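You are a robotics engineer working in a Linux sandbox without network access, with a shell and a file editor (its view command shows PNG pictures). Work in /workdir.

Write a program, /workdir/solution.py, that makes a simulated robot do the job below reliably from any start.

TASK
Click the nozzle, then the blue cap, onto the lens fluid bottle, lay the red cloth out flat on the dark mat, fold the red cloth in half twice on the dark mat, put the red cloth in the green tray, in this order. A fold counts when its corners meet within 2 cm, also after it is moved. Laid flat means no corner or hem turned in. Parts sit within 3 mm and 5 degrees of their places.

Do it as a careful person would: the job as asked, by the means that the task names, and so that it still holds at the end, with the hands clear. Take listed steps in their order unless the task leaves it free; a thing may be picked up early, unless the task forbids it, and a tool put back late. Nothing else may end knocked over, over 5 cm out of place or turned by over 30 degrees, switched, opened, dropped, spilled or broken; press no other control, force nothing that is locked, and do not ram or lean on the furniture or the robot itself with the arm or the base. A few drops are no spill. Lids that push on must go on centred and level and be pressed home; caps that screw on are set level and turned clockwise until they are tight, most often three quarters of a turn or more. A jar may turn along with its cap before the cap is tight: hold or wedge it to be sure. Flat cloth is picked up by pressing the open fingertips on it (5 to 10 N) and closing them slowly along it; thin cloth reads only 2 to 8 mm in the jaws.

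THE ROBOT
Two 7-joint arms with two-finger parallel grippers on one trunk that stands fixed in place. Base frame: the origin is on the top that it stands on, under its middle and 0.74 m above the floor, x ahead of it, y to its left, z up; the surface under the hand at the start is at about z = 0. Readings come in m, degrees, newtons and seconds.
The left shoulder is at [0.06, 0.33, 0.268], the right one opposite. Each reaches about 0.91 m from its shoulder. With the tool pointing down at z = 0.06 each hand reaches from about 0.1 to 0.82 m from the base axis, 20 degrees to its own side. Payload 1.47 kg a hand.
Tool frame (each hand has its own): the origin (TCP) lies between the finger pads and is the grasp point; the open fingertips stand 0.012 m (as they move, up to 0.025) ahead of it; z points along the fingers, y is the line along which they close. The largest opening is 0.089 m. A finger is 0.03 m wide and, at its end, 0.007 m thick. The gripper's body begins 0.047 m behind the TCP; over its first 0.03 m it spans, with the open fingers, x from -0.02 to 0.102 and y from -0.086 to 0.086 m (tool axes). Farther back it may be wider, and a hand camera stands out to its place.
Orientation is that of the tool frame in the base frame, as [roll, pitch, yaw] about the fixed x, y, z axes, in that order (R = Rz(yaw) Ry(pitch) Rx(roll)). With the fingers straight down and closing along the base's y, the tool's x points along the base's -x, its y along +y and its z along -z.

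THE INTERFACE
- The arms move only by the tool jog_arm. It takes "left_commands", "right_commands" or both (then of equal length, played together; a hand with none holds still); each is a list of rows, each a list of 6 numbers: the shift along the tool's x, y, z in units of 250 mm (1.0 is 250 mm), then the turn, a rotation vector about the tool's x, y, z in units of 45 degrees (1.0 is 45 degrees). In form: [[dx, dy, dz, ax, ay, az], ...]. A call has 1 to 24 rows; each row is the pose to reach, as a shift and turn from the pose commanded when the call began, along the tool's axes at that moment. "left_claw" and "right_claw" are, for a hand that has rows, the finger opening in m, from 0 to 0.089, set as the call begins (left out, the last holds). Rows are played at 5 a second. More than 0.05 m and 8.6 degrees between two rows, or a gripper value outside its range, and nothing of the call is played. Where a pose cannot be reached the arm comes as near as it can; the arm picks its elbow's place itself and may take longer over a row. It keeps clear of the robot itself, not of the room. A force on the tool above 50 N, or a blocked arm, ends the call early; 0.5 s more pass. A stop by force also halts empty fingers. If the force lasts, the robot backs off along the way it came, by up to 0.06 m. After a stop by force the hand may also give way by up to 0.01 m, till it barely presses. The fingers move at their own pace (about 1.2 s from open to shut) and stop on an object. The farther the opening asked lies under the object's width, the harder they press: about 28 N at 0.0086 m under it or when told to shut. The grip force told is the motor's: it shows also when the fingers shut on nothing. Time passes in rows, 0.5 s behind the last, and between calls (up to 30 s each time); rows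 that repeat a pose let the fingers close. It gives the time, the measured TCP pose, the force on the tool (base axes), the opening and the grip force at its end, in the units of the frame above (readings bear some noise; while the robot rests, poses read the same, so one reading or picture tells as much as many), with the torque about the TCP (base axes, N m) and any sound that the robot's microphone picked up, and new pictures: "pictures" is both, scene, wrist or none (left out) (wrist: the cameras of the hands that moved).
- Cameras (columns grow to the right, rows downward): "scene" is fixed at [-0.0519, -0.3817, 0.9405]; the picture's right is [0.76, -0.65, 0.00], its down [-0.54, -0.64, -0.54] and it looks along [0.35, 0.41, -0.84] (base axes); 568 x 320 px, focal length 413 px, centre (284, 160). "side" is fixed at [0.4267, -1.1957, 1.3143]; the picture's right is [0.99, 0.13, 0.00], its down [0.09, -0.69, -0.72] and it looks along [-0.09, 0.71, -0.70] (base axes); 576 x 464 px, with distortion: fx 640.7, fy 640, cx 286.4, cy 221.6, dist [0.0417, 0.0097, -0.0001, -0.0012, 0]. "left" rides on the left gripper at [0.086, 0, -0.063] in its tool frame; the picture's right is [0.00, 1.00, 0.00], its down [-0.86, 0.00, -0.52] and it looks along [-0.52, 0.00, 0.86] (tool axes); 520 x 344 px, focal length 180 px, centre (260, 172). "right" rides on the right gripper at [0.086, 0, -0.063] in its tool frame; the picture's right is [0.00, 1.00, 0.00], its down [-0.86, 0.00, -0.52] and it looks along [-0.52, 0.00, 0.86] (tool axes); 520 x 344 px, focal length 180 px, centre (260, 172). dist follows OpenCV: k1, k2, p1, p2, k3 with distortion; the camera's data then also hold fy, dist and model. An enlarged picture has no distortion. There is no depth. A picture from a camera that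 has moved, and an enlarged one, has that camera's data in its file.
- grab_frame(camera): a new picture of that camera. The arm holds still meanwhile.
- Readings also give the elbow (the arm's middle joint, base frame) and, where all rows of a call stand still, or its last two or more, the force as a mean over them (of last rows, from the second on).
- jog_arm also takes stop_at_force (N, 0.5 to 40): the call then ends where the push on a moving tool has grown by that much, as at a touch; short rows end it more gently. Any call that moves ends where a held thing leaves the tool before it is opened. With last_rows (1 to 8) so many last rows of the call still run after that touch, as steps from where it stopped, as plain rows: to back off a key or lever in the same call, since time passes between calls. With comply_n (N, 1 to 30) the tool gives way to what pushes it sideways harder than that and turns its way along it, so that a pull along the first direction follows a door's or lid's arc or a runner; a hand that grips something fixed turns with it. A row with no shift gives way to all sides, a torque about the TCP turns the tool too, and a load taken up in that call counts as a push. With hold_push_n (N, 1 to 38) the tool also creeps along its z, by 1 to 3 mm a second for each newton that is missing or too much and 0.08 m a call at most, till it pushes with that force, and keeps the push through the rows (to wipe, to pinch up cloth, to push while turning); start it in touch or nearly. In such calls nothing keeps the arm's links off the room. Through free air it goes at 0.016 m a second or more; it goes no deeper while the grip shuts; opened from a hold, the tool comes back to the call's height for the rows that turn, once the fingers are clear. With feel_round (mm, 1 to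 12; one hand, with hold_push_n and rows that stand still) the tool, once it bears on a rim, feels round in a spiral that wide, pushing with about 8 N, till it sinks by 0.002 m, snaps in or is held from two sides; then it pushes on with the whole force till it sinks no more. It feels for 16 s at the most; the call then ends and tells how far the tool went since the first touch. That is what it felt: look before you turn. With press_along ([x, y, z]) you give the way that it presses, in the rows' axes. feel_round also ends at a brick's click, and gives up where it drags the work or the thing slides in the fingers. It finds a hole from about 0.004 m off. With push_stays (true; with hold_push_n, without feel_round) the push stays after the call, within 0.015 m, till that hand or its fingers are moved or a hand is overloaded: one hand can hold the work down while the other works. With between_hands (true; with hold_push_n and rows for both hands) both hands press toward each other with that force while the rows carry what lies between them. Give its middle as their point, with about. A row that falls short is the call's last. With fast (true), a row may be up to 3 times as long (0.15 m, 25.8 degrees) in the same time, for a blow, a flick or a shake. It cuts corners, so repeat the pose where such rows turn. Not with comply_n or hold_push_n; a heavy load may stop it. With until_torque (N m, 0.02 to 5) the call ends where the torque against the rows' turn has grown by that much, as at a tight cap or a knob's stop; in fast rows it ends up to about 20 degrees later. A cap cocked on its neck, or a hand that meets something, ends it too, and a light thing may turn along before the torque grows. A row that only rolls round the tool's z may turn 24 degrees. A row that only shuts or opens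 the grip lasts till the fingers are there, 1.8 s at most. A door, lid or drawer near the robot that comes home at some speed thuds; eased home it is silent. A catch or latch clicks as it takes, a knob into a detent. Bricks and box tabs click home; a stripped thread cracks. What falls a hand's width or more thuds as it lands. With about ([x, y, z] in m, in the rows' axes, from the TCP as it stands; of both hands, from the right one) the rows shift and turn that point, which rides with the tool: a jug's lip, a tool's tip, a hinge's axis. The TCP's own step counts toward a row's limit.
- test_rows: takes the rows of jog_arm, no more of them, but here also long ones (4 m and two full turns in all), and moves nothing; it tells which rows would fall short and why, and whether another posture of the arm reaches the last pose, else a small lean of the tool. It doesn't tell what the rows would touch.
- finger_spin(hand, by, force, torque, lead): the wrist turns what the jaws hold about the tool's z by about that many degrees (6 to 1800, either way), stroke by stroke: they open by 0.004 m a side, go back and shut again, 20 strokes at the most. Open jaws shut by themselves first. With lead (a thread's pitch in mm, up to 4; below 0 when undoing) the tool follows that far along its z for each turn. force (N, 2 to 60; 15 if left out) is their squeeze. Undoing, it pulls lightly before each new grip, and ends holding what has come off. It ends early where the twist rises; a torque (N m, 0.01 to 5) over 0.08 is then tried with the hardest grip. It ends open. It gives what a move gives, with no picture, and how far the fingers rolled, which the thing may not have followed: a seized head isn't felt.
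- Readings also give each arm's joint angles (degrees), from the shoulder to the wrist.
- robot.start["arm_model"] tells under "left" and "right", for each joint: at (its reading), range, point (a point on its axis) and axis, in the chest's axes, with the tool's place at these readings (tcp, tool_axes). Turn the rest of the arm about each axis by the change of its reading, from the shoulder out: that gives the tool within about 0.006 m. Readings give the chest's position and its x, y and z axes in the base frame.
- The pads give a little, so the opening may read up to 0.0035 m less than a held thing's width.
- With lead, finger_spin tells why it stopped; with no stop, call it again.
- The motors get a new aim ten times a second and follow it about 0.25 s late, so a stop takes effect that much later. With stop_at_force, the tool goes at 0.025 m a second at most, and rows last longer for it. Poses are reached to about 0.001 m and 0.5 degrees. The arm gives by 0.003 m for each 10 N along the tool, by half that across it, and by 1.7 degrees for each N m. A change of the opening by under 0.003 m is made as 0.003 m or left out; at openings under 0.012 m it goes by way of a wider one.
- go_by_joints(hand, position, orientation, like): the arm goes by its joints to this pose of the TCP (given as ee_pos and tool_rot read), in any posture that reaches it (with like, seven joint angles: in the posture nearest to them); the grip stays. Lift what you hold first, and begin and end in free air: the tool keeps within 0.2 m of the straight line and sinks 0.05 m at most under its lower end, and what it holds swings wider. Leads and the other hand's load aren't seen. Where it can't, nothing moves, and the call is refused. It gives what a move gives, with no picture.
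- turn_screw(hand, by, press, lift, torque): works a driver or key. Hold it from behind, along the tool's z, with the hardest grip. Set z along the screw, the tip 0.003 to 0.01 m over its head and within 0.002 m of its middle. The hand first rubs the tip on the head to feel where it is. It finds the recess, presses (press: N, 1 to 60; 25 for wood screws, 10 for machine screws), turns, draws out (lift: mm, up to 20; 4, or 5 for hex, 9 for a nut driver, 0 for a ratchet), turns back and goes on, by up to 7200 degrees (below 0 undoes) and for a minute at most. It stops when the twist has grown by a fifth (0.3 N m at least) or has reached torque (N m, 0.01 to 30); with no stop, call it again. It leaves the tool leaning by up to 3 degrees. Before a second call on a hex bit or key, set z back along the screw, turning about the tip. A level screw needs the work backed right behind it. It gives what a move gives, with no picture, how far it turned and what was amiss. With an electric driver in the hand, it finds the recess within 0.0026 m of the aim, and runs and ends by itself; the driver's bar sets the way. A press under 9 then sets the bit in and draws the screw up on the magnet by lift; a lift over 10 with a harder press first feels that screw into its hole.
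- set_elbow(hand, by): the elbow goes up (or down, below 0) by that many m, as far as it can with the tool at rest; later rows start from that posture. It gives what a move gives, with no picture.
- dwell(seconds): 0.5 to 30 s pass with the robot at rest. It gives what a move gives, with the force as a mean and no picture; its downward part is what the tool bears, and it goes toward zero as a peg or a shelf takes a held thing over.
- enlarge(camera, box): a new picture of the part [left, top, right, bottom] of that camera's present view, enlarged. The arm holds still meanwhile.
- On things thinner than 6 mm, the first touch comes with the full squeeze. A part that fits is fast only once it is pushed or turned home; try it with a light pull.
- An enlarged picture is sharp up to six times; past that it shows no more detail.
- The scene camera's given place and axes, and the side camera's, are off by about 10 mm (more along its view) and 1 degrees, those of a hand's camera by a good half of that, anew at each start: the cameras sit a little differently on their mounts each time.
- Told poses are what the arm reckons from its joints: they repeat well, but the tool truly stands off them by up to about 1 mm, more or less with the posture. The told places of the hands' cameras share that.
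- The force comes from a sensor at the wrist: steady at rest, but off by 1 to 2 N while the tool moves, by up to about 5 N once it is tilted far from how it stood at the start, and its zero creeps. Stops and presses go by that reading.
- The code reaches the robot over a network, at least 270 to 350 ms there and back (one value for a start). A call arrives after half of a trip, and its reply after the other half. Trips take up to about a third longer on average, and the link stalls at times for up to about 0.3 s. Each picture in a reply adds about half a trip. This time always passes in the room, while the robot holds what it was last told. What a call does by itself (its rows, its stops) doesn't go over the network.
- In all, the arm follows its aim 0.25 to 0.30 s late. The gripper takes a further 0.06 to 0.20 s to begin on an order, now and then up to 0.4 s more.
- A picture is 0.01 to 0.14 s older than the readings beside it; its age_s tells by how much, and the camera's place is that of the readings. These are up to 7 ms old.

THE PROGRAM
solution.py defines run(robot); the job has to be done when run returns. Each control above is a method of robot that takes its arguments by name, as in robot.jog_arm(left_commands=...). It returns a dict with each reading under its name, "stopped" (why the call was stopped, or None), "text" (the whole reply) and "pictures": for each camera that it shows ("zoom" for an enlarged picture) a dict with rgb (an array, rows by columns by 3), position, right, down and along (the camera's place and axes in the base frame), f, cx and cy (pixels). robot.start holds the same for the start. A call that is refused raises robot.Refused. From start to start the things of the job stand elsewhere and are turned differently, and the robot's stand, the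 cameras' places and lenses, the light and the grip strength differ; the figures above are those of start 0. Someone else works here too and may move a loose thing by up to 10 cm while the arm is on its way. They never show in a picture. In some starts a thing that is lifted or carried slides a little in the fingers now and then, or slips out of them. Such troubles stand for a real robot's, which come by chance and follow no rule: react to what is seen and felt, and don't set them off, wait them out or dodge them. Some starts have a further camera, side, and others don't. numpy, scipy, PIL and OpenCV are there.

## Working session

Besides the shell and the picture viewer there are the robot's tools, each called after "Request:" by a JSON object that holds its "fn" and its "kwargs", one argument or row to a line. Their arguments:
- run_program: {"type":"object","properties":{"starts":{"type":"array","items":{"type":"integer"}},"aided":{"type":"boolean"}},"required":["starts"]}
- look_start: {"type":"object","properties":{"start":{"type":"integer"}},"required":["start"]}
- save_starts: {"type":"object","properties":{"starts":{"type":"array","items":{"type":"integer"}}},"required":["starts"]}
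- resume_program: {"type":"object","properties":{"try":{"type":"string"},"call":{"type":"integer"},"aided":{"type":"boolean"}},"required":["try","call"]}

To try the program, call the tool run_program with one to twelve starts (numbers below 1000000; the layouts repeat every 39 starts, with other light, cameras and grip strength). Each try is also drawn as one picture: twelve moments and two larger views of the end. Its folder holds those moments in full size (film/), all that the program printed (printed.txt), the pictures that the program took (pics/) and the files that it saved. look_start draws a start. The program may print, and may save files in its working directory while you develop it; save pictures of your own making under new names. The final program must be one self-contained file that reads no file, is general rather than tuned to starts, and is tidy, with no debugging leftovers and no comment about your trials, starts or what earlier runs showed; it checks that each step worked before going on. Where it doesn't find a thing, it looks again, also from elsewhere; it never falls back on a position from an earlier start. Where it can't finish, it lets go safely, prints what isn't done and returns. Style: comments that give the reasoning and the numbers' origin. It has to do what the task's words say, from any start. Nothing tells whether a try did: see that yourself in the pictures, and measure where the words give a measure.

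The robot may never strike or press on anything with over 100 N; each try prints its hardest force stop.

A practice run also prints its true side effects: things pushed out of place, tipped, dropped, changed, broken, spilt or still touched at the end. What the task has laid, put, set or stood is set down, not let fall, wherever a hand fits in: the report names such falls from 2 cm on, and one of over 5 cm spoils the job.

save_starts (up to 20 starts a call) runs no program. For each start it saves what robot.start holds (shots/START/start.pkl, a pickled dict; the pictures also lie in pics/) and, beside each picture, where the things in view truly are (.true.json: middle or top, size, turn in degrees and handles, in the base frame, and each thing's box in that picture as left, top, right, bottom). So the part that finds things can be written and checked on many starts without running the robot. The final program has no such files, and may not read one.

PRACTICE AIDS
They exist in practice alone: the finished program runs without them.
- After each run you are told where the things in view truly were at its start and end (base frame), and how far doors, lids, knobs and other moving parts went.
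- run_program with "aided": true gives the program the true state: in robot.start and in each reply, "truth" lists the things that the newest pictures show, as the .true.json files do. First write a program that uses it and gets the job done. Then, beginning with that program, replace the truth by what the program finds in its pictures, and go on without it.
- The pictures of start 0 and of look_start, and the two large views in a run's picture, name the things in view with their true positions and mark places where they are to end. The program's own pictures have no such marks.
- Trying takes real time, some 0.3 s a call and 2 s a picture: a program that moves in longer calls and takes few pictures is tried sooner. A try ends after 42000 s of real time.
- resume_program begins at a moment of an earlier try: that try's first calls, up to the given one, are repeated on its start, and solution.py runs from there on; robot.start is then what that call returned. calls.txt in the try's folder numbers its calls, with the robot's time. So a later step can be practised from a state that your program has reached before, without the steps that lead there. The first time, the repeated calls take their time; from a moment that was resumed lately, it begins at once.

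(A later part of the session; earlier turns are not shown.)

```bash
cd /workdir; cat dev/motion.py dev/cloth.py
```

```text
import collections
import itertools
import re

import cv2
import numpy as np
from scipy import ndimage, optimize
from scipy.spatial.transform import Rotation

HANDS = ("left", "right")
OTHER = {"left": "right", "right": "left"}
SHOULDER = {"left": np.array([0.06, 0.33, 0.268]), "right": np.array([0.06, -0.33, 0.268])}
ROW_TIME = 0.2      # rows are played at 5 a second
MAX_ROWS = 24       # rows in one call
OPEN = 0.089        # largest opening of the jaws


class Failed(Exception):
    """A step did not work; the message says which."""


class Setback(Exception):
    """A move on the cloth went amiss; the hands are free again, and it can be tried anew."""


def unit(v):
    v = np.asarray(v, float)
    return v / max(np.linalg.norm(v), 1e-12)


def dist(a, b):
    return float(np.linalg.norm(np.subtract(a, b)))


def azimuth(v):
    return float(np.degrees(np.arctan2(v[1], v[0])))


def heading(degrees):
    return np.array([np.cos(np.radians(degrees)), np.sin(np.radians(degrees))])


def left_of(v):
    return np.array([-v[1], v[0]])


def wrap(degrees, period=360.0):
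    return (degrees + period / 2) % period - period / 2


class Pose:
    """A pose of the tool: the TCP, the azimuth of the camera's side (yaw), and a lean.

    The yaw is not wrapped, so it also says which way round the wrist has to turn. The lean is a
    level vector, in degrees, toward which the fingers point away from straight down.
    """

    def __init__(self, xy, z, yaw, lean=(0.0, 0.0)):
        self.p = np.array([xy[0], xy[1], z], float)
        self.yaw = float(yaw)
        self.lean = np.array(lean, float)

    @property
    def xy(self):
        return self.p[:2]

    @property
    def z(self):
        return self.p[2]

    @property
    def R(self):
        tip = Rotation.from_rotvec([self.lean[1], -self.lean[0], 0.0], degrees=True)
        return (tip * Rotation.from_euler("xyz", [180, 0, self.yaw], degrees=True)).as_matrix()

    @staticmethod
    def from_matrix(p, R, yaw_near):
        lean = unit(R[:2, 2]) * np.degrees(np.arccos(np.clip(-R[2, 2], -1, 1)))
        upright = Rotation.from_rotvec([-lean[1], lean[0], 0.0], degrees=True).as_matrix() @ R
        return Pose(p, p[2], yaw_near + wrap(azimuth(upright[:, 0]) - yaw_near), lean)

    def but(self, xy=None, z=None, yaw=None, lean=None):
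        return Pose(self.xy if xy is None else xy, self.z if z is None else z,
                    self.yaw if yaw is None else yaw, self.lean if lean is None else lean)

    def toward(self, other, t):
        p = self.p + (other.p - self.p) * t
        return Pose(p, p[2], self.yaw + (other.yaw - self.yaw) * t,
                    self.lean + (other.lean - self.lean) * t)


def arm_azimuth(hand, xy):
    return azimuth(np.asarray(xy)[:2] - SHOULDER[hand][:2])


def arm_radius(hand, xy):
    return dist(np.asarray(xy)[:2], SHOULDER[hand][:2])


def wrist_yaw(hand, xy, yaw, period=360.0):
    """The equal of this yaw that leaves the last joint nearest the middle of its range."""
    middle = arm_azimuth(hand, xy)
    return middle + wrap(yaw - middle, period)


def stretch(hand, pose):
    """Distance from shoulder to wrist centre (arm model: 0.247 m up the tool, 0.076 m inward)."""
    along = pose.R[:, 2]
    flange = pose.p - 0.247 * along - SHOULDER[hand]
    return float(np.linalg.norm(flange - 0.076 * unit(flange - along * (flange @ along))))


def within_reach(hand, pose):
    """The pose, leant outward or inward as far as the arm needs.

    By the arm model the wrist can be 0.135 to 0.649 m from the shoulder; these limits leave some bend.
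    """
    outward = heading(arm_azimuth(hand, pose.xy)) * (1 if stretch(hand, pose) > 0.4 else -1)
    for lean in range(0, 70, 2):
        leant = pose.but(lean=pose.lean + outward * lean)
        if 0.155 < stretch(hand, leant) < 0.62:
            break
    return leant


class Arms:
    """The robot's two arms, moved in base coordinates."""

    def __init__(self, robot):
        self.robot = robot
        self.reading = robot.start
        self.aim = {hand: self.measured(hand) for hand in HANDS}
        self.pushed = set()
        self.snaps = 0

    def note(self, reply):
        if "left_ee_pos" in reply:
            self.reading = reply
            self.snaps += reply["text"].count("snap")
        return reply

    def measured(self, hand):
        p = np.array(self.reading[hand + "_ee_pos"], float)
        R = Rotation.from_euler("xyz", self.reading[hand + "_tool_rot"], degrees=True).as_matrix()
        # The last joint tells which turn the wrist is on; the two arms are mirror images.
        joint = self.reading[hand + "_joint angles"][6]
        return Pose.from_matrix(p, R, arm_azimuth(hand, p) + (joint if hand == "left" else -joint))

    def opening(self, hand):
        return self.reading[hand + "_grip_width"]

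    def force(self, hand):
        return np.array(self.reading[hand + "_contact_force"], float)

    def rows(self, hand, poses):
        p, R = self.aim[hand].p, self.aim[hand].R
        return [[*map(float, R.T @ (pose.p - p) / 0.25),
                 *map(float, Rotation.from_matrix(R.T @ pose.R).as_rotvec(degrees=True) / 45)]
                for pose in poses]

    def play(self, paths, claw=None, **options):
        """Play equally long lists of poses, one a row. True if they were all reached."""
        first = 0
        while first < len(next(iter(paths.values()))):
            call = dict(options)
            for hand, path in paths.items():
                call[hand + "_commands"] = self.rows(hand, path[first:first + MAX_ROWS])
                if claw is not None and first == 0:
                    call[hand + "_claw"] = float(claw)
            reply = self.note(self.robot.jog_arm(**call))
            cut = bool(reply["stopped"]) or "out of reach" in reply["text"]
            for hand, path in paths.items():
                # A held push leaves the commanded pose deeper than the tool, by an untold amount;
                # the two agree again once the tool has been moved into free air.
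                last = path[first:first + MAX_ROWS][-1]
                if "hold_push_n" in options:
                    self.pushed.add(hand)
                    last = self.measured(hand)
                elif hand in self.pushed and last.z > self.aim[hand].z + 0.01:
                    self.pushed.remove(hand)
                    last = self.measured(hand)
                self.aim[hand] = self.measured(hand) if cut else last
            # The robot also tells of a lost thing when fingers merely come off one; the grips are checked afterwards.
            lost = re.search(r"row (\d+) [^:]*: the held thing left", reply["text"])
            if lost:
                rest = {hand: path[first + int(lost[1]) - 1:] for hand, path in paths.items()}
                lead = self.paths({hand: path[0] for hand, path in rest.items()}, 0.15, 30)
                return self.play({hand: lead[hand] + rest[hand][1:] for hand in paths}, **options)
            if cut:
                return False
            first += MAX_ROWS
        return True

    def paths(self, goals, speed, turn):
        """Rows that go through poses (a pose or a list for each hand) in straight lines, the hands in step."""
        paths = {hand: [self.aim[hand]] for hand in goals}
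        for leg in zip(*(goal if isinstance(goal, list) else [goal] for goal in goals.values())):
            starts = [path[-1] for path in paths.values()]
            seconds = max(max(dist(a.p, b.p) / speed, (abs(a.yaw - b.yaw) + dist(a.lean, b.lean)) / turn)
                          for a, b in zip(starts, leg))
            count = max(1, int(np.ceil(seconds / ROW_TIME)))
            for path, a, b in zip(paths.values(), starts, leg):
                path += [a.toward(b, step / count) for step in range(1, count + 1)]
        return {hand: path[1:] for hand, path in paths.items()}

    def move(self, goals, speed=0.22, turn=40.0, rest=0, **options):
        """Go through poses at so many m and degrees a second, and rest for so many rows."""
        return self.play({hand: path + path[-1:] * rest for hand, path in self.paths(goals, speed, turn).items()}, **options)

    def can_go(self, goals):
        """Whether the robot, by its own reckoning, could go through these poses from here."""
        reply = self.robot.test_rows(**{hand + "_commands": self.rows(hand, path) for hand, path in goals.items()})
        LOG("TEST", reply["text"][:230])  #DEV
        return "would fall short" not in reply["text"]

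    def swing(self, hand, pose):
        """Go through free air by the joints, to the posture with the elbow straight up.

        Left to themselves over many moves, the elbows wander outward until they meet a wall.
        """
        side = 1 if hand == "right" else -1
        bearing, radius = arm_azimuth(hand, pose.xy), arm_radius(hand, pose.xy)
        # Shoulder, elbow and wrist pitch need only be rough; these hold for a hand held high.
        like = [side * bearing, 170 * (radius - 0.47), 0, 195 - 190 * radius, 0, 75, side * (bearing - pose.yaw)]
        turn = Rotation.from_matrix(pose.R).as_euler("xyz", degrees=True)
        reply = self.note(self.robot.go_by_joints(hand=hand, position=pose.p.tolist(), orientation=turn.tolist(),
                                                  like=[float(angle) for angle in like]))
        self.aim[hand] = self.measured(hand)
        self.pushed.discard(hand)
        return not reply["stopped"]

    def stay(self, hands, rows=1, **options):
        return self.play({hand: [self.aim[hand]] * rows for hand in hands}, **options)

# The cloth bends in lengths of about 15 mm. Fingers set this far apart raise a sharp ridge even when
# they stand 7 mm off; from 50 mm a piece may wedge flat across the jaws, and at 34 mm none rises.
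RIDGE = 0.043


def midpoint(poses):
    return (poses["left"].xy + poses["right"].xy) / 2


def bearing(poses):
    """Azimuth of the line from the right hand to the left."""
    return azimuth(poses["left"].xy - poses["right"].xy)


def width(poses):
    return dist(poses["left"].xy, poses["right"].xy)


def carried(poses, middle, z, turn=0.0, wider=0.0):
    """Two hands moved as one body: turned about their middle, which goes to a new place."""
    spin = np.array([heading(turn), left_of(heading(turn))]).T
    offsets = {hand: spin @ (pose.xy - midpoint(poses)) for hand, pose in poses.items()}
    return {hand: Pose(middle + offsets[hand] + unit(offsets[hand]) * wider / 2, z, pose.yaw + turn, spin @ pose.lean)
            for hand, pose in poses.items()}


def tipped(pose, lean, height):
    """The hand leant further about its fingertips, which go to this height."""
    leant = pose.but(lean=pose.lean + lean)
    p = np.array([*(pose.p + FINGERTIP * pose.R[:, 2])[:2], height]) - FINGERTIP * leant.R[:, 2]
    return leant.but(xy=p, z=p[2])


def upright(poses):
    return {hand: pose.but(lean=(0, 0)) for hand, pose in poses.items()}


def eased(poses):
    """The poses, leant as far as the arms need to reach them and to keep clear of each other."""
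    poses = {hand: within_reach(hand, pose) for hand, pose in poses.items()}
    if len(poses) < 2:
        return poses
    # It is the wrist of the arm that is stretched out the more that can keep back.
    hand = "right" if arm_radius("right", poses["right"].xy) > arm_radius("left", poses["left"].xy) - 0.15 else "left"
    pose, other = poses[hand], body(OTHER[hand], poses[OTHER[hand]])
    way = heading(arm_azimuth(hand, pose.xy) + (25 if hand == "right" else -10))
    for lean in range(0, 25, 3):
        leant = tipped(pose, way * lean, pose.z + FINGERTIP * pose.R[2, 2])
        if gap(other, body(hand, leant)) > (0.008 if hand == "right" else 0.025):
            break
    return {**poses, hand: leant}


def above(poses):
    """Where hands come to their grips and leave them: high over them, and close hands 6 cm farther apart."""
    if len(poses) == 2:
        return eased(carried(poses, midpoint(poses), CLEAR, wider=np.clip(0.27 - width(poses), 0, 0.06)))
    return {hand: within_reach(hand, pose.but(z=CLEAR)) for hand, pose in poses.items()}


def by_hand(steps):
    """A list of steps, each with a pose for every hand at work, as a list of poses for each hand."""
    steps = [eased(step) for step in steps]
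    return {hand: [step[hand] for step in steps] for hand in steps[0]}


def strain(poses):
    """A small cost for leaning and for wrists far from the middle of their range, in m of room."""
    return sum(np.linalg.norm(pose.lean) / 5000 + abs(pose.yaw - arm_azimuth(hand, pose.xy)) / 100000
               for hand, pose in poses.items())


class ClothWork:
    """What all work on the cloth needs: seeing it, pinching it and letting it go."""

    def __init__(self, bench):
        self.bench, self.room = bench, bench.room
        self.trail = []

    def view(self, tag=""):
        """The cloth's shape, from above and enlarged."""
        bench, mat = self.bench, self.room.mat
        around = self.room.things["cloth"]
        for turn in (20, -25, 70, 0):
            hand = "right" if around[1] < mat.middle[1] - 0.24 else "left"
            yaw = arm_azimuth(hand, around) + (turn if hand == "left" else -turn)
            picture = bench.look(hand, around, 0.42, yaw)
            shape = find_cloth(picture, mat, around, 0.4, 0.002)
            if shape is None:
                around = mat.middle if hand == "right" else mat.middle - (0.1, 0.45)
                continue
            around = self.room.things["cloth"] = shape.middle
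            if shape.whole:
                break
        if shape is None:
            raise Failed("the red cloth is nowhere in sight")
        picture = bench.close_up(hand, picture, at_height(shape.line, 0.002))
        shape = find_cloth(picture, mat, shape.middle, 0.26) or shape
        label(self, shape, picture, hand, tag)  #DEV
        return shape

    def hover(self, poses):
        """Bring the hands over their grips, first the one with the freer way; a hand with none waits aside."""
        bench, over = self.bench, above(poses)

        def room(hand):
            return gap(body(hand, over[hand]), body(OTHER[hand], bench.aim[OTHER[hand]]))

        for hand in HANDS:
            if hand not in poses or (len(poses) == 2 and max(map(room, HANDS)) < 0.08):
                bench.park(hand)
        if not all(bench.go(hand, over[hand]) for hand in sorted(over, key=room, reverse=True)):
            raise Setback("a hand could not get over the cloth")

    def set_on(self, poses, opening, thickness=0.012):
        """Set the fingertips, opened so far, on the cloth."""
        low = {hand: pose.but(z=0.05) for hand, pose in poses.items()}
        self.bench.move(low, claw=opening, rest=1)
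        if self.shortfall(low) > 0.008:
            self.withdraw(poses)
            raise Setback("a hand could not get down to the cloth")
        for hand, pose in poses.items():
            self.bench.touch(hand, pose, thickness)
        self.trail = [{hand: self.bench.aim[hand].but(z=0.05) for hand in HANDS}]

    def shortfall(self, poses):
        return max(dist(self.bench.aim[hand].p, pose.p) for hand, pose in poses.items())

    def carry(self, steps, **options):
        """Take the held cloth through these steps. If the arms can't, it goes back the way it came and is let go."""
        self.bench.move(by_hand(steps), **options)
        off = [self.shortfall(eased(step)) for step in steps]
        if off[-1] < 0.012:
            self.trail += steps
            return
        back = [{hand: step[hand] for hand in steps[0]} for step in self.trail + steps[:int(np.argmin(off))]][::-1]
        self.bench.move(by_hand(back), speed=0.12)
        self.unpinch(list(steps[0]))
        raise Setback("the arms could not go all the way with the cloth")

    def nip(self, poses, opening, push, rows):
        """Set the open fingertips on the cloth, press for so many rows, and shut them; returns the hands that hold it."""
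        self.set_on(poses, opening)
        if rows:
            self.bench.stay(poses, rows, hold_push_n=push)
        self.bench.stay(poses, 2, hold_push_n=push, claw=0.0055)
        return self.shut(poses)

    def pinch(self, poses):
        """Pinch up the top layer of cloth under each hand; returns the hands that hold it.

        Shut before the push has built up, the fingers take only the top layer. A hand that gets
        nothing tries once more: wider, firmer and a little farther in.
        """
        held = self.nip(poses, 0.045, 6, 0)
        empty = {hand: pose.but(xy=pose.xy + 0.007 * unit(self.room.things["cloth"] - pose.xy))
                 for hand, pose in poses.items() if hand not in held}
        if empty:
            self.nip(empty, 0.06, 9, 2)
        return self.holding(poses)

    def draw_in(self, poses, push, steps=3, start=RIDGE, stop=0.0055):
        """Close the fingers in steps along the cloth, under a push that has built up before."""
        for opening in np.linspace(start, stop, steps + 1)[1:]:
            self.bench.move({hand: pose.but(z=self.bench.aim[hand].z) for hand, pose in poses.items()},
                            rest=1, hold_push_n=push, claw=opening)

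    def shut(self, hands):
        self.bench.stay(hands, claw=0.0)
        self.bench.shift(hands, up=0.02, speed=0.1, rest=1)
        LOG("PINCH", [(h, self.bench.opening(h), self.bench.reading[h + "_grasp_force"]) for h in hands])  #DEV
        return self.holding(hands)

    def holding(self, hands):
        # One layer of cloth reads about 1 mm in the jaws.
        return [hand for hand in hands if self.bench.opening(hand) > 0.0006]

    def unpinch(self, hands, way=(0.0, 0.0), over=0.004, opening=0.055):
        """Open under a light push, the rear finger standing still: that draws the ridge out flat again."""
        bench, goals = self.bench, {}
        bench.move({hand: bench.aim[hand].but(z=FINGERTIP + over) for hand in hands}, speed=0.1)
        bench.stay(hands, 2, hold_push_n=5)
        for hand in hands:
            pose = bench.aim[hand]
            jaws = heading(pose.yaw + 90)
            goals[hand] = pose.but(xy=pose.xy + jaws * 0.45 * opening * np.clip(1.6 * jaws @ way, -1, 1))
        bench.move(goals, speed=0.03, rest=2, claw=opening, hold_push_n=5)
        self.withdraw(hands)

    def withdraw(self, hands):
        self.bench.shift(hands, up=0.04, speed=0.1)
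        self.bench.move(above({hand: self.bench.aim[hand] for hand in hands}), claw=OPEN)

    def grip_room(self, poses):
        """The least room that the hands have at these grips and on their way down to them."""
        room = self.room.margin(poses)
        return min(room, self.room.margin(above(poses)) + 0.005) if room > -0.01 else room

    def path_room(self, steps):
        """The least room that the hands, and the cloth that hangs between them, have along a path."""
        room = []
        for step in steps:
            line = np.linspace(step["left"].xy, step["right"].xy, 12)
            near = np.linalg.norm(line - self.room.things["bottle"], axis=1).min()
            room += [self.room.margin(eased(step)), near - 0.05 if step["left"].z < 0.35 else 1]
        return min(room)
```

```bash
cd /workdir; cat dev/fold_v7.py; cat dev/r20.py dev/devtools.py dev/aid.py dev/aid2.py dev/aid3.py
```

```text
class Folder(ClothWork):
    """Folds the flat cloth twice and takes it to the tray.

    Each fold pinches the middle line at both ends and lifts it: the halves then hang face to face,
    corner on corner, and are drawn down onto the mat together.
    """

    def fold_path(self, poses, ridge, end, thickness, tilt):
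        """Two-hand poses that lift a pinched ridge, turn it to an azimuth and lay it down at `end`.

        Where the layers bend out of the jaws, the upper ones take the shorter way and so stick out
        behind. The fingers are therefore tipped back at the end, which lessens that bend.
        """
        way, turn, middle = heading(ridge - 90), wrap(ridge - bearing(poses)), midpoint(poses)
        hang = [carried(poses, middle + (end - way * 0.235 - middle) * t, 0.20, turn * t) for t in np.linspace(0, 1, 4)]
        # The fingertips' distance before the ridge's last place, their height and their share of the tilt.
        lay = ((0.235, 0.165, 0), (0.225, 0.135, 0), (0.16, 0.115, 0), (0.065, thickness + 0.03, 1), (0.022, thickness + 0.003, 1))
        lay = [{hand: tipped(pose, -way * tilt * share, height) for hand, pose in carried(poses, end - way * before, 0, turn).items()}
               for before, height, share in lay]
        # Going on a little with the jaws ajar, the rear finger brushes the ridge down.
        return hang, lay, {hand: pose.but(xy=pose.xy + way * 0.033, z=pose.z + 0.004) for hand, pose in lay[-1].items()}

    def lay_fold(self, poses, ridge, end, thickness, tilt):
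        bench, way = self.bench, heading(ridge - 90)
        hang, lay, brush = self.fold_path(poses, ridge, end, thickness, tilt)
        self.carry(hang + lay[:1], speed=0.1, turn=25, rest=3)
        offsets(self, "hung", way)  #DEV
        self.carry(lay[1:], speed=0.12, turn=30, rest=1)
        offsets(self, "laid", way)  #DEV
        bench.stay(HANDS, 2, claw=0.022)
        bench.move(by_hand([brush, carried(brush, midpoint(brush), 0.09)]), speed=0.08)
        bench.move(above(carried(hang[-1], midpoint(brush) - way * 0.04, CLEAR)))
        offsets(self, "released", way)  #DEV
        self.room.things["cloth"] = end - way * SIDE / 4
        return way

    def strip_places(self):
        """Ridge azimuths and places for the first fold that keep the strip on the mat and free, best first."""
        mat, places = self.room.mat, []
        # The strip is left aslant, so that for the second fold the hands stand side by side.
        for ridge in (105, 115, 125, 133):
            for middle in mat.middle + np.mgrid[-0.04:0.09:0.02, -0.09:0.08:0.02].reshape(2, -1).T:
                strip = Rectangle(middle, ridge, (SIDE, SIDE / 2))
                rim = np.linspace(strip.corners(), np.roll(strip.corners(), 1, axis=0), 6)
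                if mat.outside(rim).max() < -0.015 and self.room.tray.outside(rim).min() > 0.025 \
                        and strip.outside(self.room.things["bottle"]) > 0.06:
                    places.append((dist(middle, (0.41, 0.14)) + abs(ridge - 125) / 300, ridge, middle))
        return [(ridge, middle + heading(ridge - 90) * SIDE / 4) for _, ridge, middle in sorted(places, key=lambda p: p[0])]

    def plan_strip(self, shape, tilt):
        """Grips, ridge azimuth and place for the first fold, or None."""
        grips = []
        for side in range(4):
            start, end = shape.lane(side, 0.5)
            across = unit(end - start)
            first, last = shape.span(start, end)
            ends = [start + across * run for run in (last - 0.015, first + 0.015)]
            for flips in ((0, 180), (180, 180), (0, 0), (180, 0)):
                poses = {hand: astride(hand, xy, azimuth(across) + flip) for hand, xy, flip in zip(HANDS, ends, flips)}
                if abs(wrap(azimuth(across) - 115)) < 70 and self.grip_room(poses) > 0.002:
                    grips.append(poses)
        for ridge, end in self.strip_places():
            for poses in sorted(grips, key=lambda poses: abs(wrap(bearing(poses) - ridge))):
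                hang, lay, brush = self.fold_path(poses, ridge, end, 0.006, tilt)
                if all(self.path_room([step]) > 0.001 for step in (brush, lay[0], lay[2], hang[0])):
                    return poses, ridge, end
        return None

    def fold_once(self, shape):
        """Fold the flat cloth to a strip; returns the direction of its closed edge, or None."""
        for tilt in (35, 20, 0):
            plan = self.plan_strip(shape, tilt)
            if plan is not None:
                break
        else:
            return None
        poses, ridge, end = plan
        LOG("FOLD1", ridge, end, round(bearing(poses)), "tilt", tilt); sort_corners(self, shape, poses)  #DEV
        mark(self, [p.xy for p in poses.values()], "fold1")  #DEV
        self.hover(poses)
        self.set_on(poses, RIDGE)
        self.raise_ridge(poses, 7, 3)
        self.shut(HANDS)
        if not self.ridges(0.0008, 0.0008):
            return None
        self.carry([carried(poses, midpoint(poses), 0.10)], speed=0.1, rest=1)
        offsets(self, "tent", heading(bearing(poses) - 90))  #DEV
        return self.lay_fold(carried(poses, midpoint(poses), 0.10, wider=0.003), ridge, end, 0.006, tilt)

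    def raise_ridge(self, poses, push, steps):
        """Hands that stand on the cloth press and close on it. One that gets nothing tries again, more firmly."""
        bench = self.bench
        for more in (0, 5, 10):
            if more:
                bench.shift(poses, up=0.015)
                self.set_on(poses, RIDGE + 0.002)
            bench.stay(poses, 3, hold_push_n=push + more)
            self.draw_in(poses, push + more, steps)
            bench.stay(poses, claw=0.0)
            LOG("RAISE", more, [(h, bench.opening(h)) for h in poses])  #DEV
            poses = {hand: pose for hand, pose in poses.items() if hand not in self.holding(poses)}
            if not poses:
                break

    def ridges(self, left, right):
        """Whether the left and the right jaws read at least so much, and neither is wedged; if not, they let go."""
        if all(low <= self.bench.opening(hand) < 0.006 for hand, low in zip(HANDS, (left, right))):
            return True
        self.unpinch(HANDS, over=0.006, opening=0.045)
        return False

    def plan_packet(self, poses, tilt):
        """Ridge azimuth and place for the second fold, so that the packet faces a free way to the tray."""
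        mat, tray, options = self.room.mat, self.room.tray, []
        for ridge in range(-10, 50, 5):
            way = heading(ridge - 90)
            for middle in mat.middle + np.mgrid[-0.10:0.14:0.03, -0.15:0.12:0.03].reshape(2, -1).T:
                packet = Rectangle(middle, ridge, (SIDE / 2, SIDE / 2))
                end, course = middle + way * SIDE / 4, azimuth(tray.middle - middle)
                route = np.linspace(middle - way * 0.12, tray.middle, 12)
                if mat.outside(packet.corners()).max() > -0.015 or tray.outside(end) < 0.09 or mat.outside(route[0]) > 0:
                    continue
                near = np.linalg.norm(route - self.room.things["bottle"], axis=1).min()
                cost = abs(wrap(course - azimuth(way))) + 0.5 * abs(wrap(course - tray.yaw, 90)) \
                    + 40 * dist(middle, tray.middle) + 2000 * max(0, 0.14 - near) + 1.3 * max(0, 25 - ridge)
                options.append((cost, ridge, end))
        for cost, ridge, end in sorted(options, key=lambda option: option[0]):
            hang, lay, brush = self.fold_path(poses, ridge, end, 0.012, tilt)
            if all(self.path_room([step]) > 0.002 for step in [brush] + lay[::-1] + hang):
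                LOG("PACKET cost %.0f" % cost, ridge, end, "turn %.0f" % wrap(azimuth(tray.middle - end) - ridge + 90), "tilt", tilt)  #DEV
                return ridge, end, 0.012, tilt
        return None

    def strip_grips(self, shape, closed, share=0.5):
        """(room, grips) across the strip's middle: the left hand at its closed edge, the right at its open one."""
        start, end = shape.lane(self.closed_side(shape, closed), share)
        across = unit(end - start)
        first, last = shape.span(start, end)
        options = []
        for lean, flip in np.ndindex(6, 2):
            # The hands stand only 0.11 m apart, so they lean away from each other.
            poses = {"left": astride("left", start + across * (last - 0.015), azimuth(across), -across * (4 + 4 * lean)),
                     "right": astride("right", start + across * (first + 0.016), azimuth(across) + 180 * flip, across * (1 + lean))}
            room = self.grip_room(poses)
            options.append((min(room, 0.008) - lean / 1000 + flip / 2000, room, poses))
        return max(options, key=lambda option: option[0])[1:]

    def fold_again(self, shape, closed):
        """Fold the strip to a packet; returns the direction of the new closed edge, or None."""
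        room, poses = self.strip_grips(shape, closed)
        plan = next(filter(None, (self.plan_packet(poses, tilt) for tilt in (40, 25, 15, 0))), None)
        LOG("FOLD2", "room %.3f" % room, "lean", [p.lean.round() for p in poses.values()], "ridge %.0f" % bearing(poses)); sort_corners(self, shape, poses)  #DEV
        if room < -0.003 or plan is None:
            return None
        mark(self, [p.xy for p in poses.values()], "fold2")  #DEV
        self.pinch_strip(poses)
        # Two nested ridges read about 3.3 mm and one alone 2 mm; at the closed edge the layers can't part.
        if not self.ridges(0.0008, 0.0026):
            return None
        self.carry([carried(poses, midpoint(poses), 0.085)], speed=0.08, rest=1)
        offsets(self, "tent", heading(bearing(poses) - 90)); peek(self, "tent")  #DEV
        return self.lay_fold(poses, *plan)

    def pinch_strip(self, poses):
        """Pinch both layers of the strip."""
        bench, across = self.bench, heading(bearing(poses))
        order, end = V.pick("order", ("seq", "sim")), V.pick("end", ("off", "off", "light"))
        self.hover(poses)
        self.set_on(poses, RIDGE)
        free = {hand: bench.aim[hand].z for hand in HANDS}
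        bench.stay(HANDS, 3, hold_push_n=8)
        for hands in (["left"], ["right"]) if order == "seq" else (HANDS,):
            own = {hand: poses[hand] for hand in hands}
            self.draw_in(own, 8, 2, RIDGE, 0.016)
            if "right" in hands:
                offsets(self, "drawn", -left_of(across)); peek(self, "drawn")  #DEV
            if end == "off":
                bench.move({hand: pose.but(z=free[hand] + 0.003) for hand, pose in own.items()}, rest=1)
                if "right" in hands:
                    peek(self, "eased")  #DEV
                bench.stay(own, claw=0.0)
            else:
                bench.stay(own, 4, hold_push_n=2)
                if "right" in hands:
                    peek(self, "eased")  #DEV
                bench.stay(own, 2, hold_push_n=2, claw=0.0)
            if "right" not in hands:
                bench.shift(["left"], up=0.02, speed=0.05, stop_at_force=2.5)
                bench.shift(["left"], across * 0.015, speed=0.01, stop_at_force=2)
        bench.move({hand: pose.but(z=0.04) for hand, pose in poses.items()}, speed=0.06, rest=1)
        peek(self, "shut"); LOG("PINCH", [(h, bench.opening(h), bench.reading[h + "_grasp_force"]) for h in HANDS]); LOG("TRIAL", order, end, [bench.opening(h) for h in HANDS])  #DEV

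    @staticmethod
    def closed_side(shape, front):
        return max(range(4), key=lambda side: unit(np.diff(shape.lane(side, 0.5), axis=0)[0]) @ front)

    def tray_path(self, grip, front, length, tilt):
        """Poses that draw a packet, held at its front and so long behind the grip, low over the tray's rim."""
        tray, way = self.room.tray, unit(self.room.tray.middle - grip.xy)
        turn, path = wrap(azimuth(way) - azimuth(front)), []
        for xy in np.linspace(grip.xy, tray.middle + way * (length / 2 - 0.018), 16)[1:]:
            # Lower than 0.08 m the packet snags on the rim and takes the light tray along.
            run, coming = dist(xy, grip.xy), (xy - tray.middle) @ way < 0
            z = min(0.05 + run * 0.6, np.interp(tray.outside(xy), (-0.1, -0.04), (0.05, 0.10)) if coming else 0.05)
            pose = Pose(xy, z, grip.yaw + turn * (1 - np.exp(-run / 0.1)))
            path.append(self.room.off_wall("right", tipped(pose, -way * tilt * min(run / 0.15, 1), z - FINGERTIP)))
        return path[:-1] + [path[-1].but(z=path[-1].z - 0.005)], way

    def to_tray(self, shape, front):
        """Take the packet by the middle of its closed edge and draw it into the tray; returns that way, or None."""
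        bench, hand = self.bench, "right"
        back, edge = shape.lane(self.closed_side(shape, front), 0.5)
        front = unit(edge - back)
        first, last = shape.span(back, edge)
        opening, options = 0.03, []
        for turn, tilt in itertools.product((90, -90), (35, 20, 0)):
            # One finger stands off the cloth and scoops the edge up against the other, which stays where it is.
            pose = astride(hand, back + front * (last - 0.018 + opening / 2), azimuth(front) + turn, -front * 10)
            shut = pose.but(xy=pose.xy - front * (opening - 0.0055) / 2)
            path, way = self.tray_path(shut, front, (shut.xy - back) @ front - first, tilt)
            room = min(self.room.margin({hand: step}) for step in [pose] + path)
            options.append((min(room, 0.003) + room / 100 + tilt / 20000, room, pose, shut, path, way, tilt))
        _, room, pose, shut, path, way, tilt = max(options, key=lambda option: option[0])
        mark(self, [pose.xy], "carry"); LOG("CARRY room %.3f" % room, "tilt", tilt, "lean", path[-1].lean)  #DEV
        if room < -0.005:
            return None
        offsets(self, "c0", front)  #DEV
        self.hover({hand: pose})
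        self.set_on({hand: pose}, opening, 0.018)
        bench.stay([hand], 2, hold_push_n=4)
        for share in (0.5, 1.0):
            bench.move({hand: pose.toward(shut, share).but(z=bench.aim[hand].z)},
                       rest=1, hold_push_n=4, claw=opening - share * (opening - 0.0055))
        if not self.shut([hand]):
            self.unpinch([hand])
            return None
        offsets(self, "c1", front)  #DEV
        self.carry([{hand: step} for step in path], speed=0.06, rest=1)
        offsets(self, "c2", way)  #DEV
        bench.stay([hand], 2, claw=0.022)
        clear = path[-1].but(xy=path[-1].xy + way * 0.02, z=path[-1].z + 0.002)
        bench.move({hand: [self.room.off_wall(hand, step) for step in (clear, clear.but(z=CLEAR, lean=(0, 0)))]}, speed=0.1)
        offsets(self, "c3", way)  #DEV
        self.room.things["cloth"] = path[-1].xy - way * 0.06
        return way
def lanes(fo,sh,front):
    s=fo.closed_side(sh,front); f=lambda side,sh_:round(1000*np.ptp(sh.span(*sh.lane(side%4,sh_))))
    LOG('LANES along',[f(s,x) for x in (.04,.25,.5,.75,.96)],'across(from open)',[f(s+1,x) for x in (.94,.75,.5,.25,.08)],'area %.3f'%(sh.area/SIDE**2))
def cycle(b,fl,fo,out,first):
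    n0=COUNT[0]; sh=fl.lay_flat(); LOG('STAGE flat',COUNT[0]-n0); out.append('flat%d'%(COUNT[0]-n0))
    closed=fo.fold_once(sh)
    if closed is None: LOG('STAGE fold1 none'); out.append('none1'); return
    order1=list(ORDER)
    for share in TRIALS if first else ():
        sh=fo.view(tag='trial')
        if np.sort(sh.sides)[1]>0.17 or np.sort(sh.sides)[2]<0.26: break
        room,poses=fo.strip_grips(sh,closed,share)
        if room<0: continue
        ORDER[:]=order1; sort_corners(fo,sh,poses); kind=V.pick('kind',KINDS)
        fo.pinch_strip(poses,kind); out.append('(%s:%d)'%(kind,1e4*b.opening('right'))); fo.ridges(1,1)
    for k in range(3):
        ORDER[:]=order1
        sh=fo.view(tag='strip'); LOG('STAGE fold1'); front=None; lanes(fo,sh,closed)
        if not (0.115<sh.sides.min() and np.sort(sh.sides)[1]<0.17 and np.sort(sh.sides)[2]>0.26): out.append('badstrip'); return
        front=fo.fold_again(sh,closed)
        if front is not None: break
        LOG('STAGE fold2 none'); out.append(V.now['kind']+':none2')
    if front is None: return
    out.append(V.now['kind']+'/%d'%(100*V.now['skim']))
    def look(tag,code):
        sh=fo.view(tag=tag); LOG('STAGE',tag,'spread %.0f'%(1000*spread_of(sh.C))); out.append(code+'%.0f'%(1000*spread_of(sh.C))); lanes(fo,sh,front); return sh
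    for depth in (.02,.026,.032):
        sh=look('packet','P')
        if spread_of(sh.C)>0.026 or b.reading['time']<AGAIN_UNTIL: return
        way=fo.to_tray(sh,front,depth)
        if way is not None: break
        out.append('nocarry')
    else: return
    front=way; sh=look('tray','T'); return True
def run(robot):
    out=[]
    try:
        b=setup(robot,ASSEMBLE); fl=Flattener(b); fo=Folder(b); LOG('PLACE',fl.place); first=True
        while True:
            try:
                if cycle(b,fl,fo,out,first): break
            except Setback as e: LOG('SETBACK',e); out.append('setback')
            first=False; out.append('|')
    except (Failed,robot.Refused) as e: LOG('EXC',repr(e)[:300]); out.append('EXC')
    except Exception: LOG('EXC',traceback.format_exc()); out.append('BUG')
    pickle.dump(DATA,open('data.pkl','wb')); print(*out)
_improve=Flattener.improve
def improve(s,shape):
    if s.bench.reading['time']>UNTIL: raise Failed('time')
    return _improve(s,shape)
Flattener.improve=improve
ROUNDS=60; ASSEMBLE=False; TRIALS=(.25,.75); KINDS=('both','right','wide'); AGAIN_UNTIL=620; UNTIL=1150

# ---------------------------------------------------------------- dev only
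import time, json, pickle, traceback
np.set_printoptions(precision=4, suppress=True, linewidth=200)
_LOG=open('log.txt','w'); _T0=time.time()
def LOG(*a): print(*a,file=_LOG,flush=True)
def extra(r):
    return ' / '.join(l for l in r['text'].split('\n') if not l.startswith(('time','left_','right_','chest')) and 'joints allow' not in l)
class Spy:
    """wraps robot: logs each call, keeps truth"""
    def __init__(s,robot):
        s._r=robot; s.start=robot.start; s.Refused=robot.Refused; s.truth={}; s.n=0; s._t(robot.start)
    def _t(s,r):
        for t in r.get('truth') or []: s.truth[t['name']]=t
    def __getattr__(s,name):
        f=getattr(s._r,name)
        def g(**kw):
            r=f(**kw); s._t(r); s.n+=1
            if name in ('jog_arm','go_by_joints','dwell','set_elbow'):
                hs=[h for h in HANDS if h+'_commands' in kw or kw.get('hand')==h] or HANDS
                o={k:v for k,v in kw.items() if not k.endswith('commands') and k not in ('like','orientation','position')}
                LOG(f"  #{s.n} {name} t{r['time']} real{time.time()-_T0:.0f}",o,*[f"| {h[0]} n{len(kw.get(h+'_commands',[]))} {r[h+'_ee_pos']} F{r[h+'_contact_force']} w{r[h+'_grip_width']} g{r[h+'_grasp_force']} J{[round(j) for j in r[h+'_joint angles']]}" for h in hs],extra(r)[:260])
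            return r
        return g
def truecloth(a,tag=''):
    a.note(a.robot.grab_frame(camera='scene')) if 'red cloth' not in a.robot.truth or tag!='nopic' else None
    t=a.robot.truth['red cloth']; LOG(tag,'CLOTH',t['own_corners'],'open',t['lies_open'],'top',t['top_z']); return np.array(t['own_corners'])
def project(pic,P):
    d=np.asarray(P,float)-pic['position']; z=d@pic['along']
    return np.stack([pic['cx']+pic['f']*(d@pic['right'])/z, pic['cy']+pic['f']*(d@pic['down'])/z],-1)
def snap(a,cam,P=None,zoom=1,name=None):
    pic=a.note(a.robot.grab_frame(camera=cam))['pictures'][cam]
    if P is not None:
        u,v=project(pic,P); H,W=pic['rgb'].shape[:2]; w,h=W/zoom,H/zoom
        l=np.clip(u-w/2,0,W-w); t=np.clip(v-h/2,0,H-h)
        pic=a.robot.enlarge(camera=cam,box=[int(l),int(t),int(l+w),int(t+h)])['pictures']['zoom']
    if name: cv2.imwrite(f'v_{name}.png',pic['rgb'][:,:,::-1])
    return pic
def variant(robot):
    return int(abs(robot.start['right_ee_pos'][0]*1e4+robot.start['left_ee_pos'][1]*1e4))

class Var:
    def __init__(s): s.rng=np.random.default_rng(0); s.now={}
    def pick(s,name,opts):
        v=opts[int(s.rng.integers(len(opts)))]; s.now[name]=v; LOG('PICK',name,v); return v
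V=Var(); DATA=[]; COUNT=[0]
def spread_of(C): return max(dist(a,b) for a in C for b in C)
def truth(w,tag,shot=False):
    b=w.bench; pic=b.note(b.robot.grab_frame(camera='scene'))['pictures']['scene']; t=b.robot.truth['red cloth']; C=np.array(t['own_corners'])
    if shot:
        u,v=project(pic,(C.mean(0)+b.aim['right'].p)/2); l=np.clip(u-130,0,568-260); tp=np.clip(v-73,0,320-146)
        z=b.robot.enlarge(camera='scene',box=[int(l),int(tp),int(l+260),int(tp+146)])['pictures']['zoom']; cv2.imwrite(f's_{COUNT[0]:02d}_{tag}.jpg',z['rgb'][:,:,::-1])
    LOG('TRUTH',tag,C.tolist(),'open',t['lies_open'],'top',t['top_z'],'d',[round(dist(C[i],C[j])*1000) for i,j in ((0,1),(1,2),(2,3),(3,0),(0,2),(1,3))]); return C
def keep(w,hand,tag):
    b=w.bench; pic=b.picture(hand); DATA.append(dict(tag=tag,n=COUNT[0],pic=pic.data,mount=b.mounts[hand],truth=b.robot.truth['red cloth'],hand=hand,aim={h:(p.p,p.yaw,p.lean) for h,p in b.aim.items()}))
def label(w,sh,pic,hand,tag):
    b=w.bench; t=b.robot.truth['red cloth']; C=np.array(t['own_corners']); COUNT[0]+=1
    for tip in sh.tips:
        d=np.linalg.norm(C[:,:2]-tip.xy,axis=1); tip.k=int(np.argmin(d)) if d.min()<0.011 else None; tip.high=tip.k is not None and C[tip.k,2]>0.004
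    LOG('LOOK',COUNT[0],tag,'call',b.robot.n,'t',b.reading['time'],'area %.3f'%(sh.area/SIDE**2),'open',t['lies_open'],'top',t['top_z'],'sides',(sh.sides*1000).round(),'miss',(sh.missing*1000).round(),'d',[round(dist(C[i],C[j])*1000) for i,j in ((0,1),(1,2),(2,3),(3,0),(0,2),(1,3))],[(tp.k,round(tp.angle)) for tp in sh.tips],'box',(Rectangle.around(sh.line).size*1000).round(),'tray',b.robot.truth['green tray']['centre'][:2])
    DATA.append(dict(tag=tag,n=COUNT[0],pic=pic.data,mount=b.mounts[hand],truth=t,mid=sh.middle)); pickle.dump(DATA,open('data.pkl','wb'))
    im=np.ascontiguousarray(np.clip(sh.plan.rgb,0,255).astype(np.uint8)[::-1,:,::-1]); w=V; w.im=im; w.plan=sh.plan; w.name=f'v_{COUNT[0]:02d}{tag}.jpg'; sh.C=C
    for q in C: x,y=sh.plan.cell(q[:2]).astype(int); cv2.circle(im,(x,len(im)-1-y),3,(0,255,255),-1)
    cv2.putText(im,'%.2f'%t['lies_open'],(420,40),0,1.1,(255,255,255),2); cv2.imwrite(w.name,im)
def mark(w,pts,note=''):
    w=V
    for p in pts: x,y=w.plan.cell(p).astype(int); cv2.circle(w.im,(x,len(w.im)-1-y),8,(255,255,0),2)
    cv2.putText(w.im,note,(10,505),0,1.1,(255,255,255),2); cv2.imwrite(w.name,w.im)
def setup(robot,assemble=True):
    b=Bench(Spy(robot)); V.rng=np.random.default_rng(variant(robot)); b.survey(); r=b.room; T=b.robot.truth
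    pickle.dump((b.mounts,r.mat.middle,r.mat.yaw,r.mat.size),open('calib.pkl','wb'))
    if assemble:
        a=Assembler(b)
        for part in (NOZZLE,CAP): a.fit(part); check(a,'DONE')
        LOG('STAGE assembled',b.reading['time'])
    else: r.things['bottle']=np.array(T['lens fluid bottle']['centre'][:2])
    r.things['cloth']=r.mat.middle+(-0.1,-0.45); return b
ORDER=[None]
def true_now(w):
    b=w.bench; b.note(b.robot.grab_frame(camera='scene')); return b.robot.truth['red cloth']
def sort_corners(w,sh,poses):
    u=heading(bearing(poses)); e=-left_of(u); C=sh.C[:,:2]-midpoint(poses)
    if np.ptp(C@u)>0.2: ORDER[0]=sorted(range(4),key=lambda k:(C[k]@u<0,C[k]@e<0)); ORDER[1:]=[1]   # frontL backL frontR backR
    else:
        bottom=(ORDER[0][0],ORDER[0][2]); ORDER[0]=sorted(range(4),key=lambda k:(C[k]@e<0,(k not in bottom)==(C[k]@e>0))); ORDER[1:]=[2]  # outer front, inner front, ...
    LOG('OFF before',ORDER[1],'e',(C[ORDER[0]]@e*1000).round().astype(int).tolist(),'u',(C[ORDER[0]]@u*1000).round().astype(int).tolist())
def offsets(w,tag,way):
    t=true_now(w); C=np.array(t['own_corners'])[ORDER[0]]; b=w.bench; P=C[:,:2]-(b.aim['right'].xy if tag[0]=='c' else np.zeros(2) if tag in ('t0','t1') else midpoint(b.aim))
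    sp=spread_of(C) if ORDER[1]==2 else max(dist(C[0],C[1]),dist(C[2],C[3]))
    LOG('OFF',tag,ORDER[1],'e',(P@way*1000).round().astype(int).tolist(),'u',(P@left_of(way)*1000).round().astype(int).tolist(),'z',(C[:,2]*1000).round().astype(int).tolist(),'top',t['top_z'],'spread',round(sp*1000))

NAMES={'bottle':'lens fluid bottle','nozzle':'white dropper nozzle','blue cap':'blue dropper cap'}
def tr(b,name):
    t=b.robot.truth.get(name); return t and (t['centre'],t['yaw'],t['tilt'])
SEEN=[]; DROPS={}
def saw(w,part,tag,close,sight):
    b=w.bench; t=b.robot.truth.get(NAMES[part.name]); n=len(SEEN); foot,share,axis=sight.foot,sight.share,sight.axis
    c=foot+axis*(0.037 if part.name=='bottle' else part.height/2)
    e=(c-t['centre'])*1000 if t else np.zeros(3); R=b.measured('right').R
    LOG('SAW',n,part.name,tag,'z%.2f'%close.position[2],'share %.2f %.2f'%(share,sight.score),'err',e.round(1),'axis',round(np.degrees(np.arccos(axis[2]))),round(azimuth(axis)),'true',t and t['tilt'])
    SEEN.append(dict(part=part.name,tag=tag,pic=close.data,mount=b.mounts['right'],truth=t,foot=foot,axis=axis,pose=(b.measured('right').p,R)))
    im=np.ascontiguousarray(close.rgb[:,:,::-1])
    for p in part.silhouette(close,foot,axis)[0][::3]: cv2.circle(im,tuple(np.rint(p).astype(int).tolist()),1,(0,0,255),-1)
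    cv2.imwrite(f'a_{n:03d}{tag}{share:.2f}.jpg',im)
def check(w,tag):
    b=w.bench; T=b.robot.truth
    if not T: LOG('CHECK',tag,'snaps',b.snaps); return
    b.note(b.robot.grab_frame(camera='right'))
    B=np.array(T[NAMES['bottle']]['centre'])*(1,1,0)
    LOG('CHECK',tag,'snaps',b.snaps,'B',B[:2],T[NAMES['bottle']]['tilt'],*[(((T[NAMES[n]]['centre']-B)*1000).round().tolist(),T[NAMES[n]]['tilt']) for n in ('nozzle','blue cap') if NAMES[n] in T])
def drop(w,part):
    """test only: let the part fall on the way"""
    if not DROPS.get(part.name): return
    DROPS[part.name]-=1; b=w.bench; rs=np.random.RandomState(variant(b.robot)+DROPS[part.name]+len(part.name)); a=b.aim['right']
    B=b.room.things['bottle']; xy=B+unit(np.array([.27,.03])-B)*.1
    b.move({'right':within_reach('right',a.but(xy=xy,z=.14,lean=heading(a.yaw)*rs.uniform(25,50)))}); b.stay(['right'],claw=.045); LOG('DROPPED')
def peek(w,tag,hand='right'):
    if ORDER[1]!=2: return
    b=w.bench; pic=b.picture(hand); pose=b.measured(hand)
    box=pose.p+np.array(list(itertools.product((0.015,),(-0.055,0.055),(-0.012,0.075))))@pose.R.T
    z=b.close_up(hand,pic,box,0); PEEK[0]+=1; cv2.imwrite(f'p_{PEEK[0]:03d}_{tag}.jpg',z.rgb[:,:,::-1])
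    DATA.append(dict(tag='peek_'+tag,n=PEEK[0],pic=z.data,mount=b.mounts[hand],truth=b.robot.truth['red cloth'],pose=(pose.p,pose.R)))
PEEK=[0]
```

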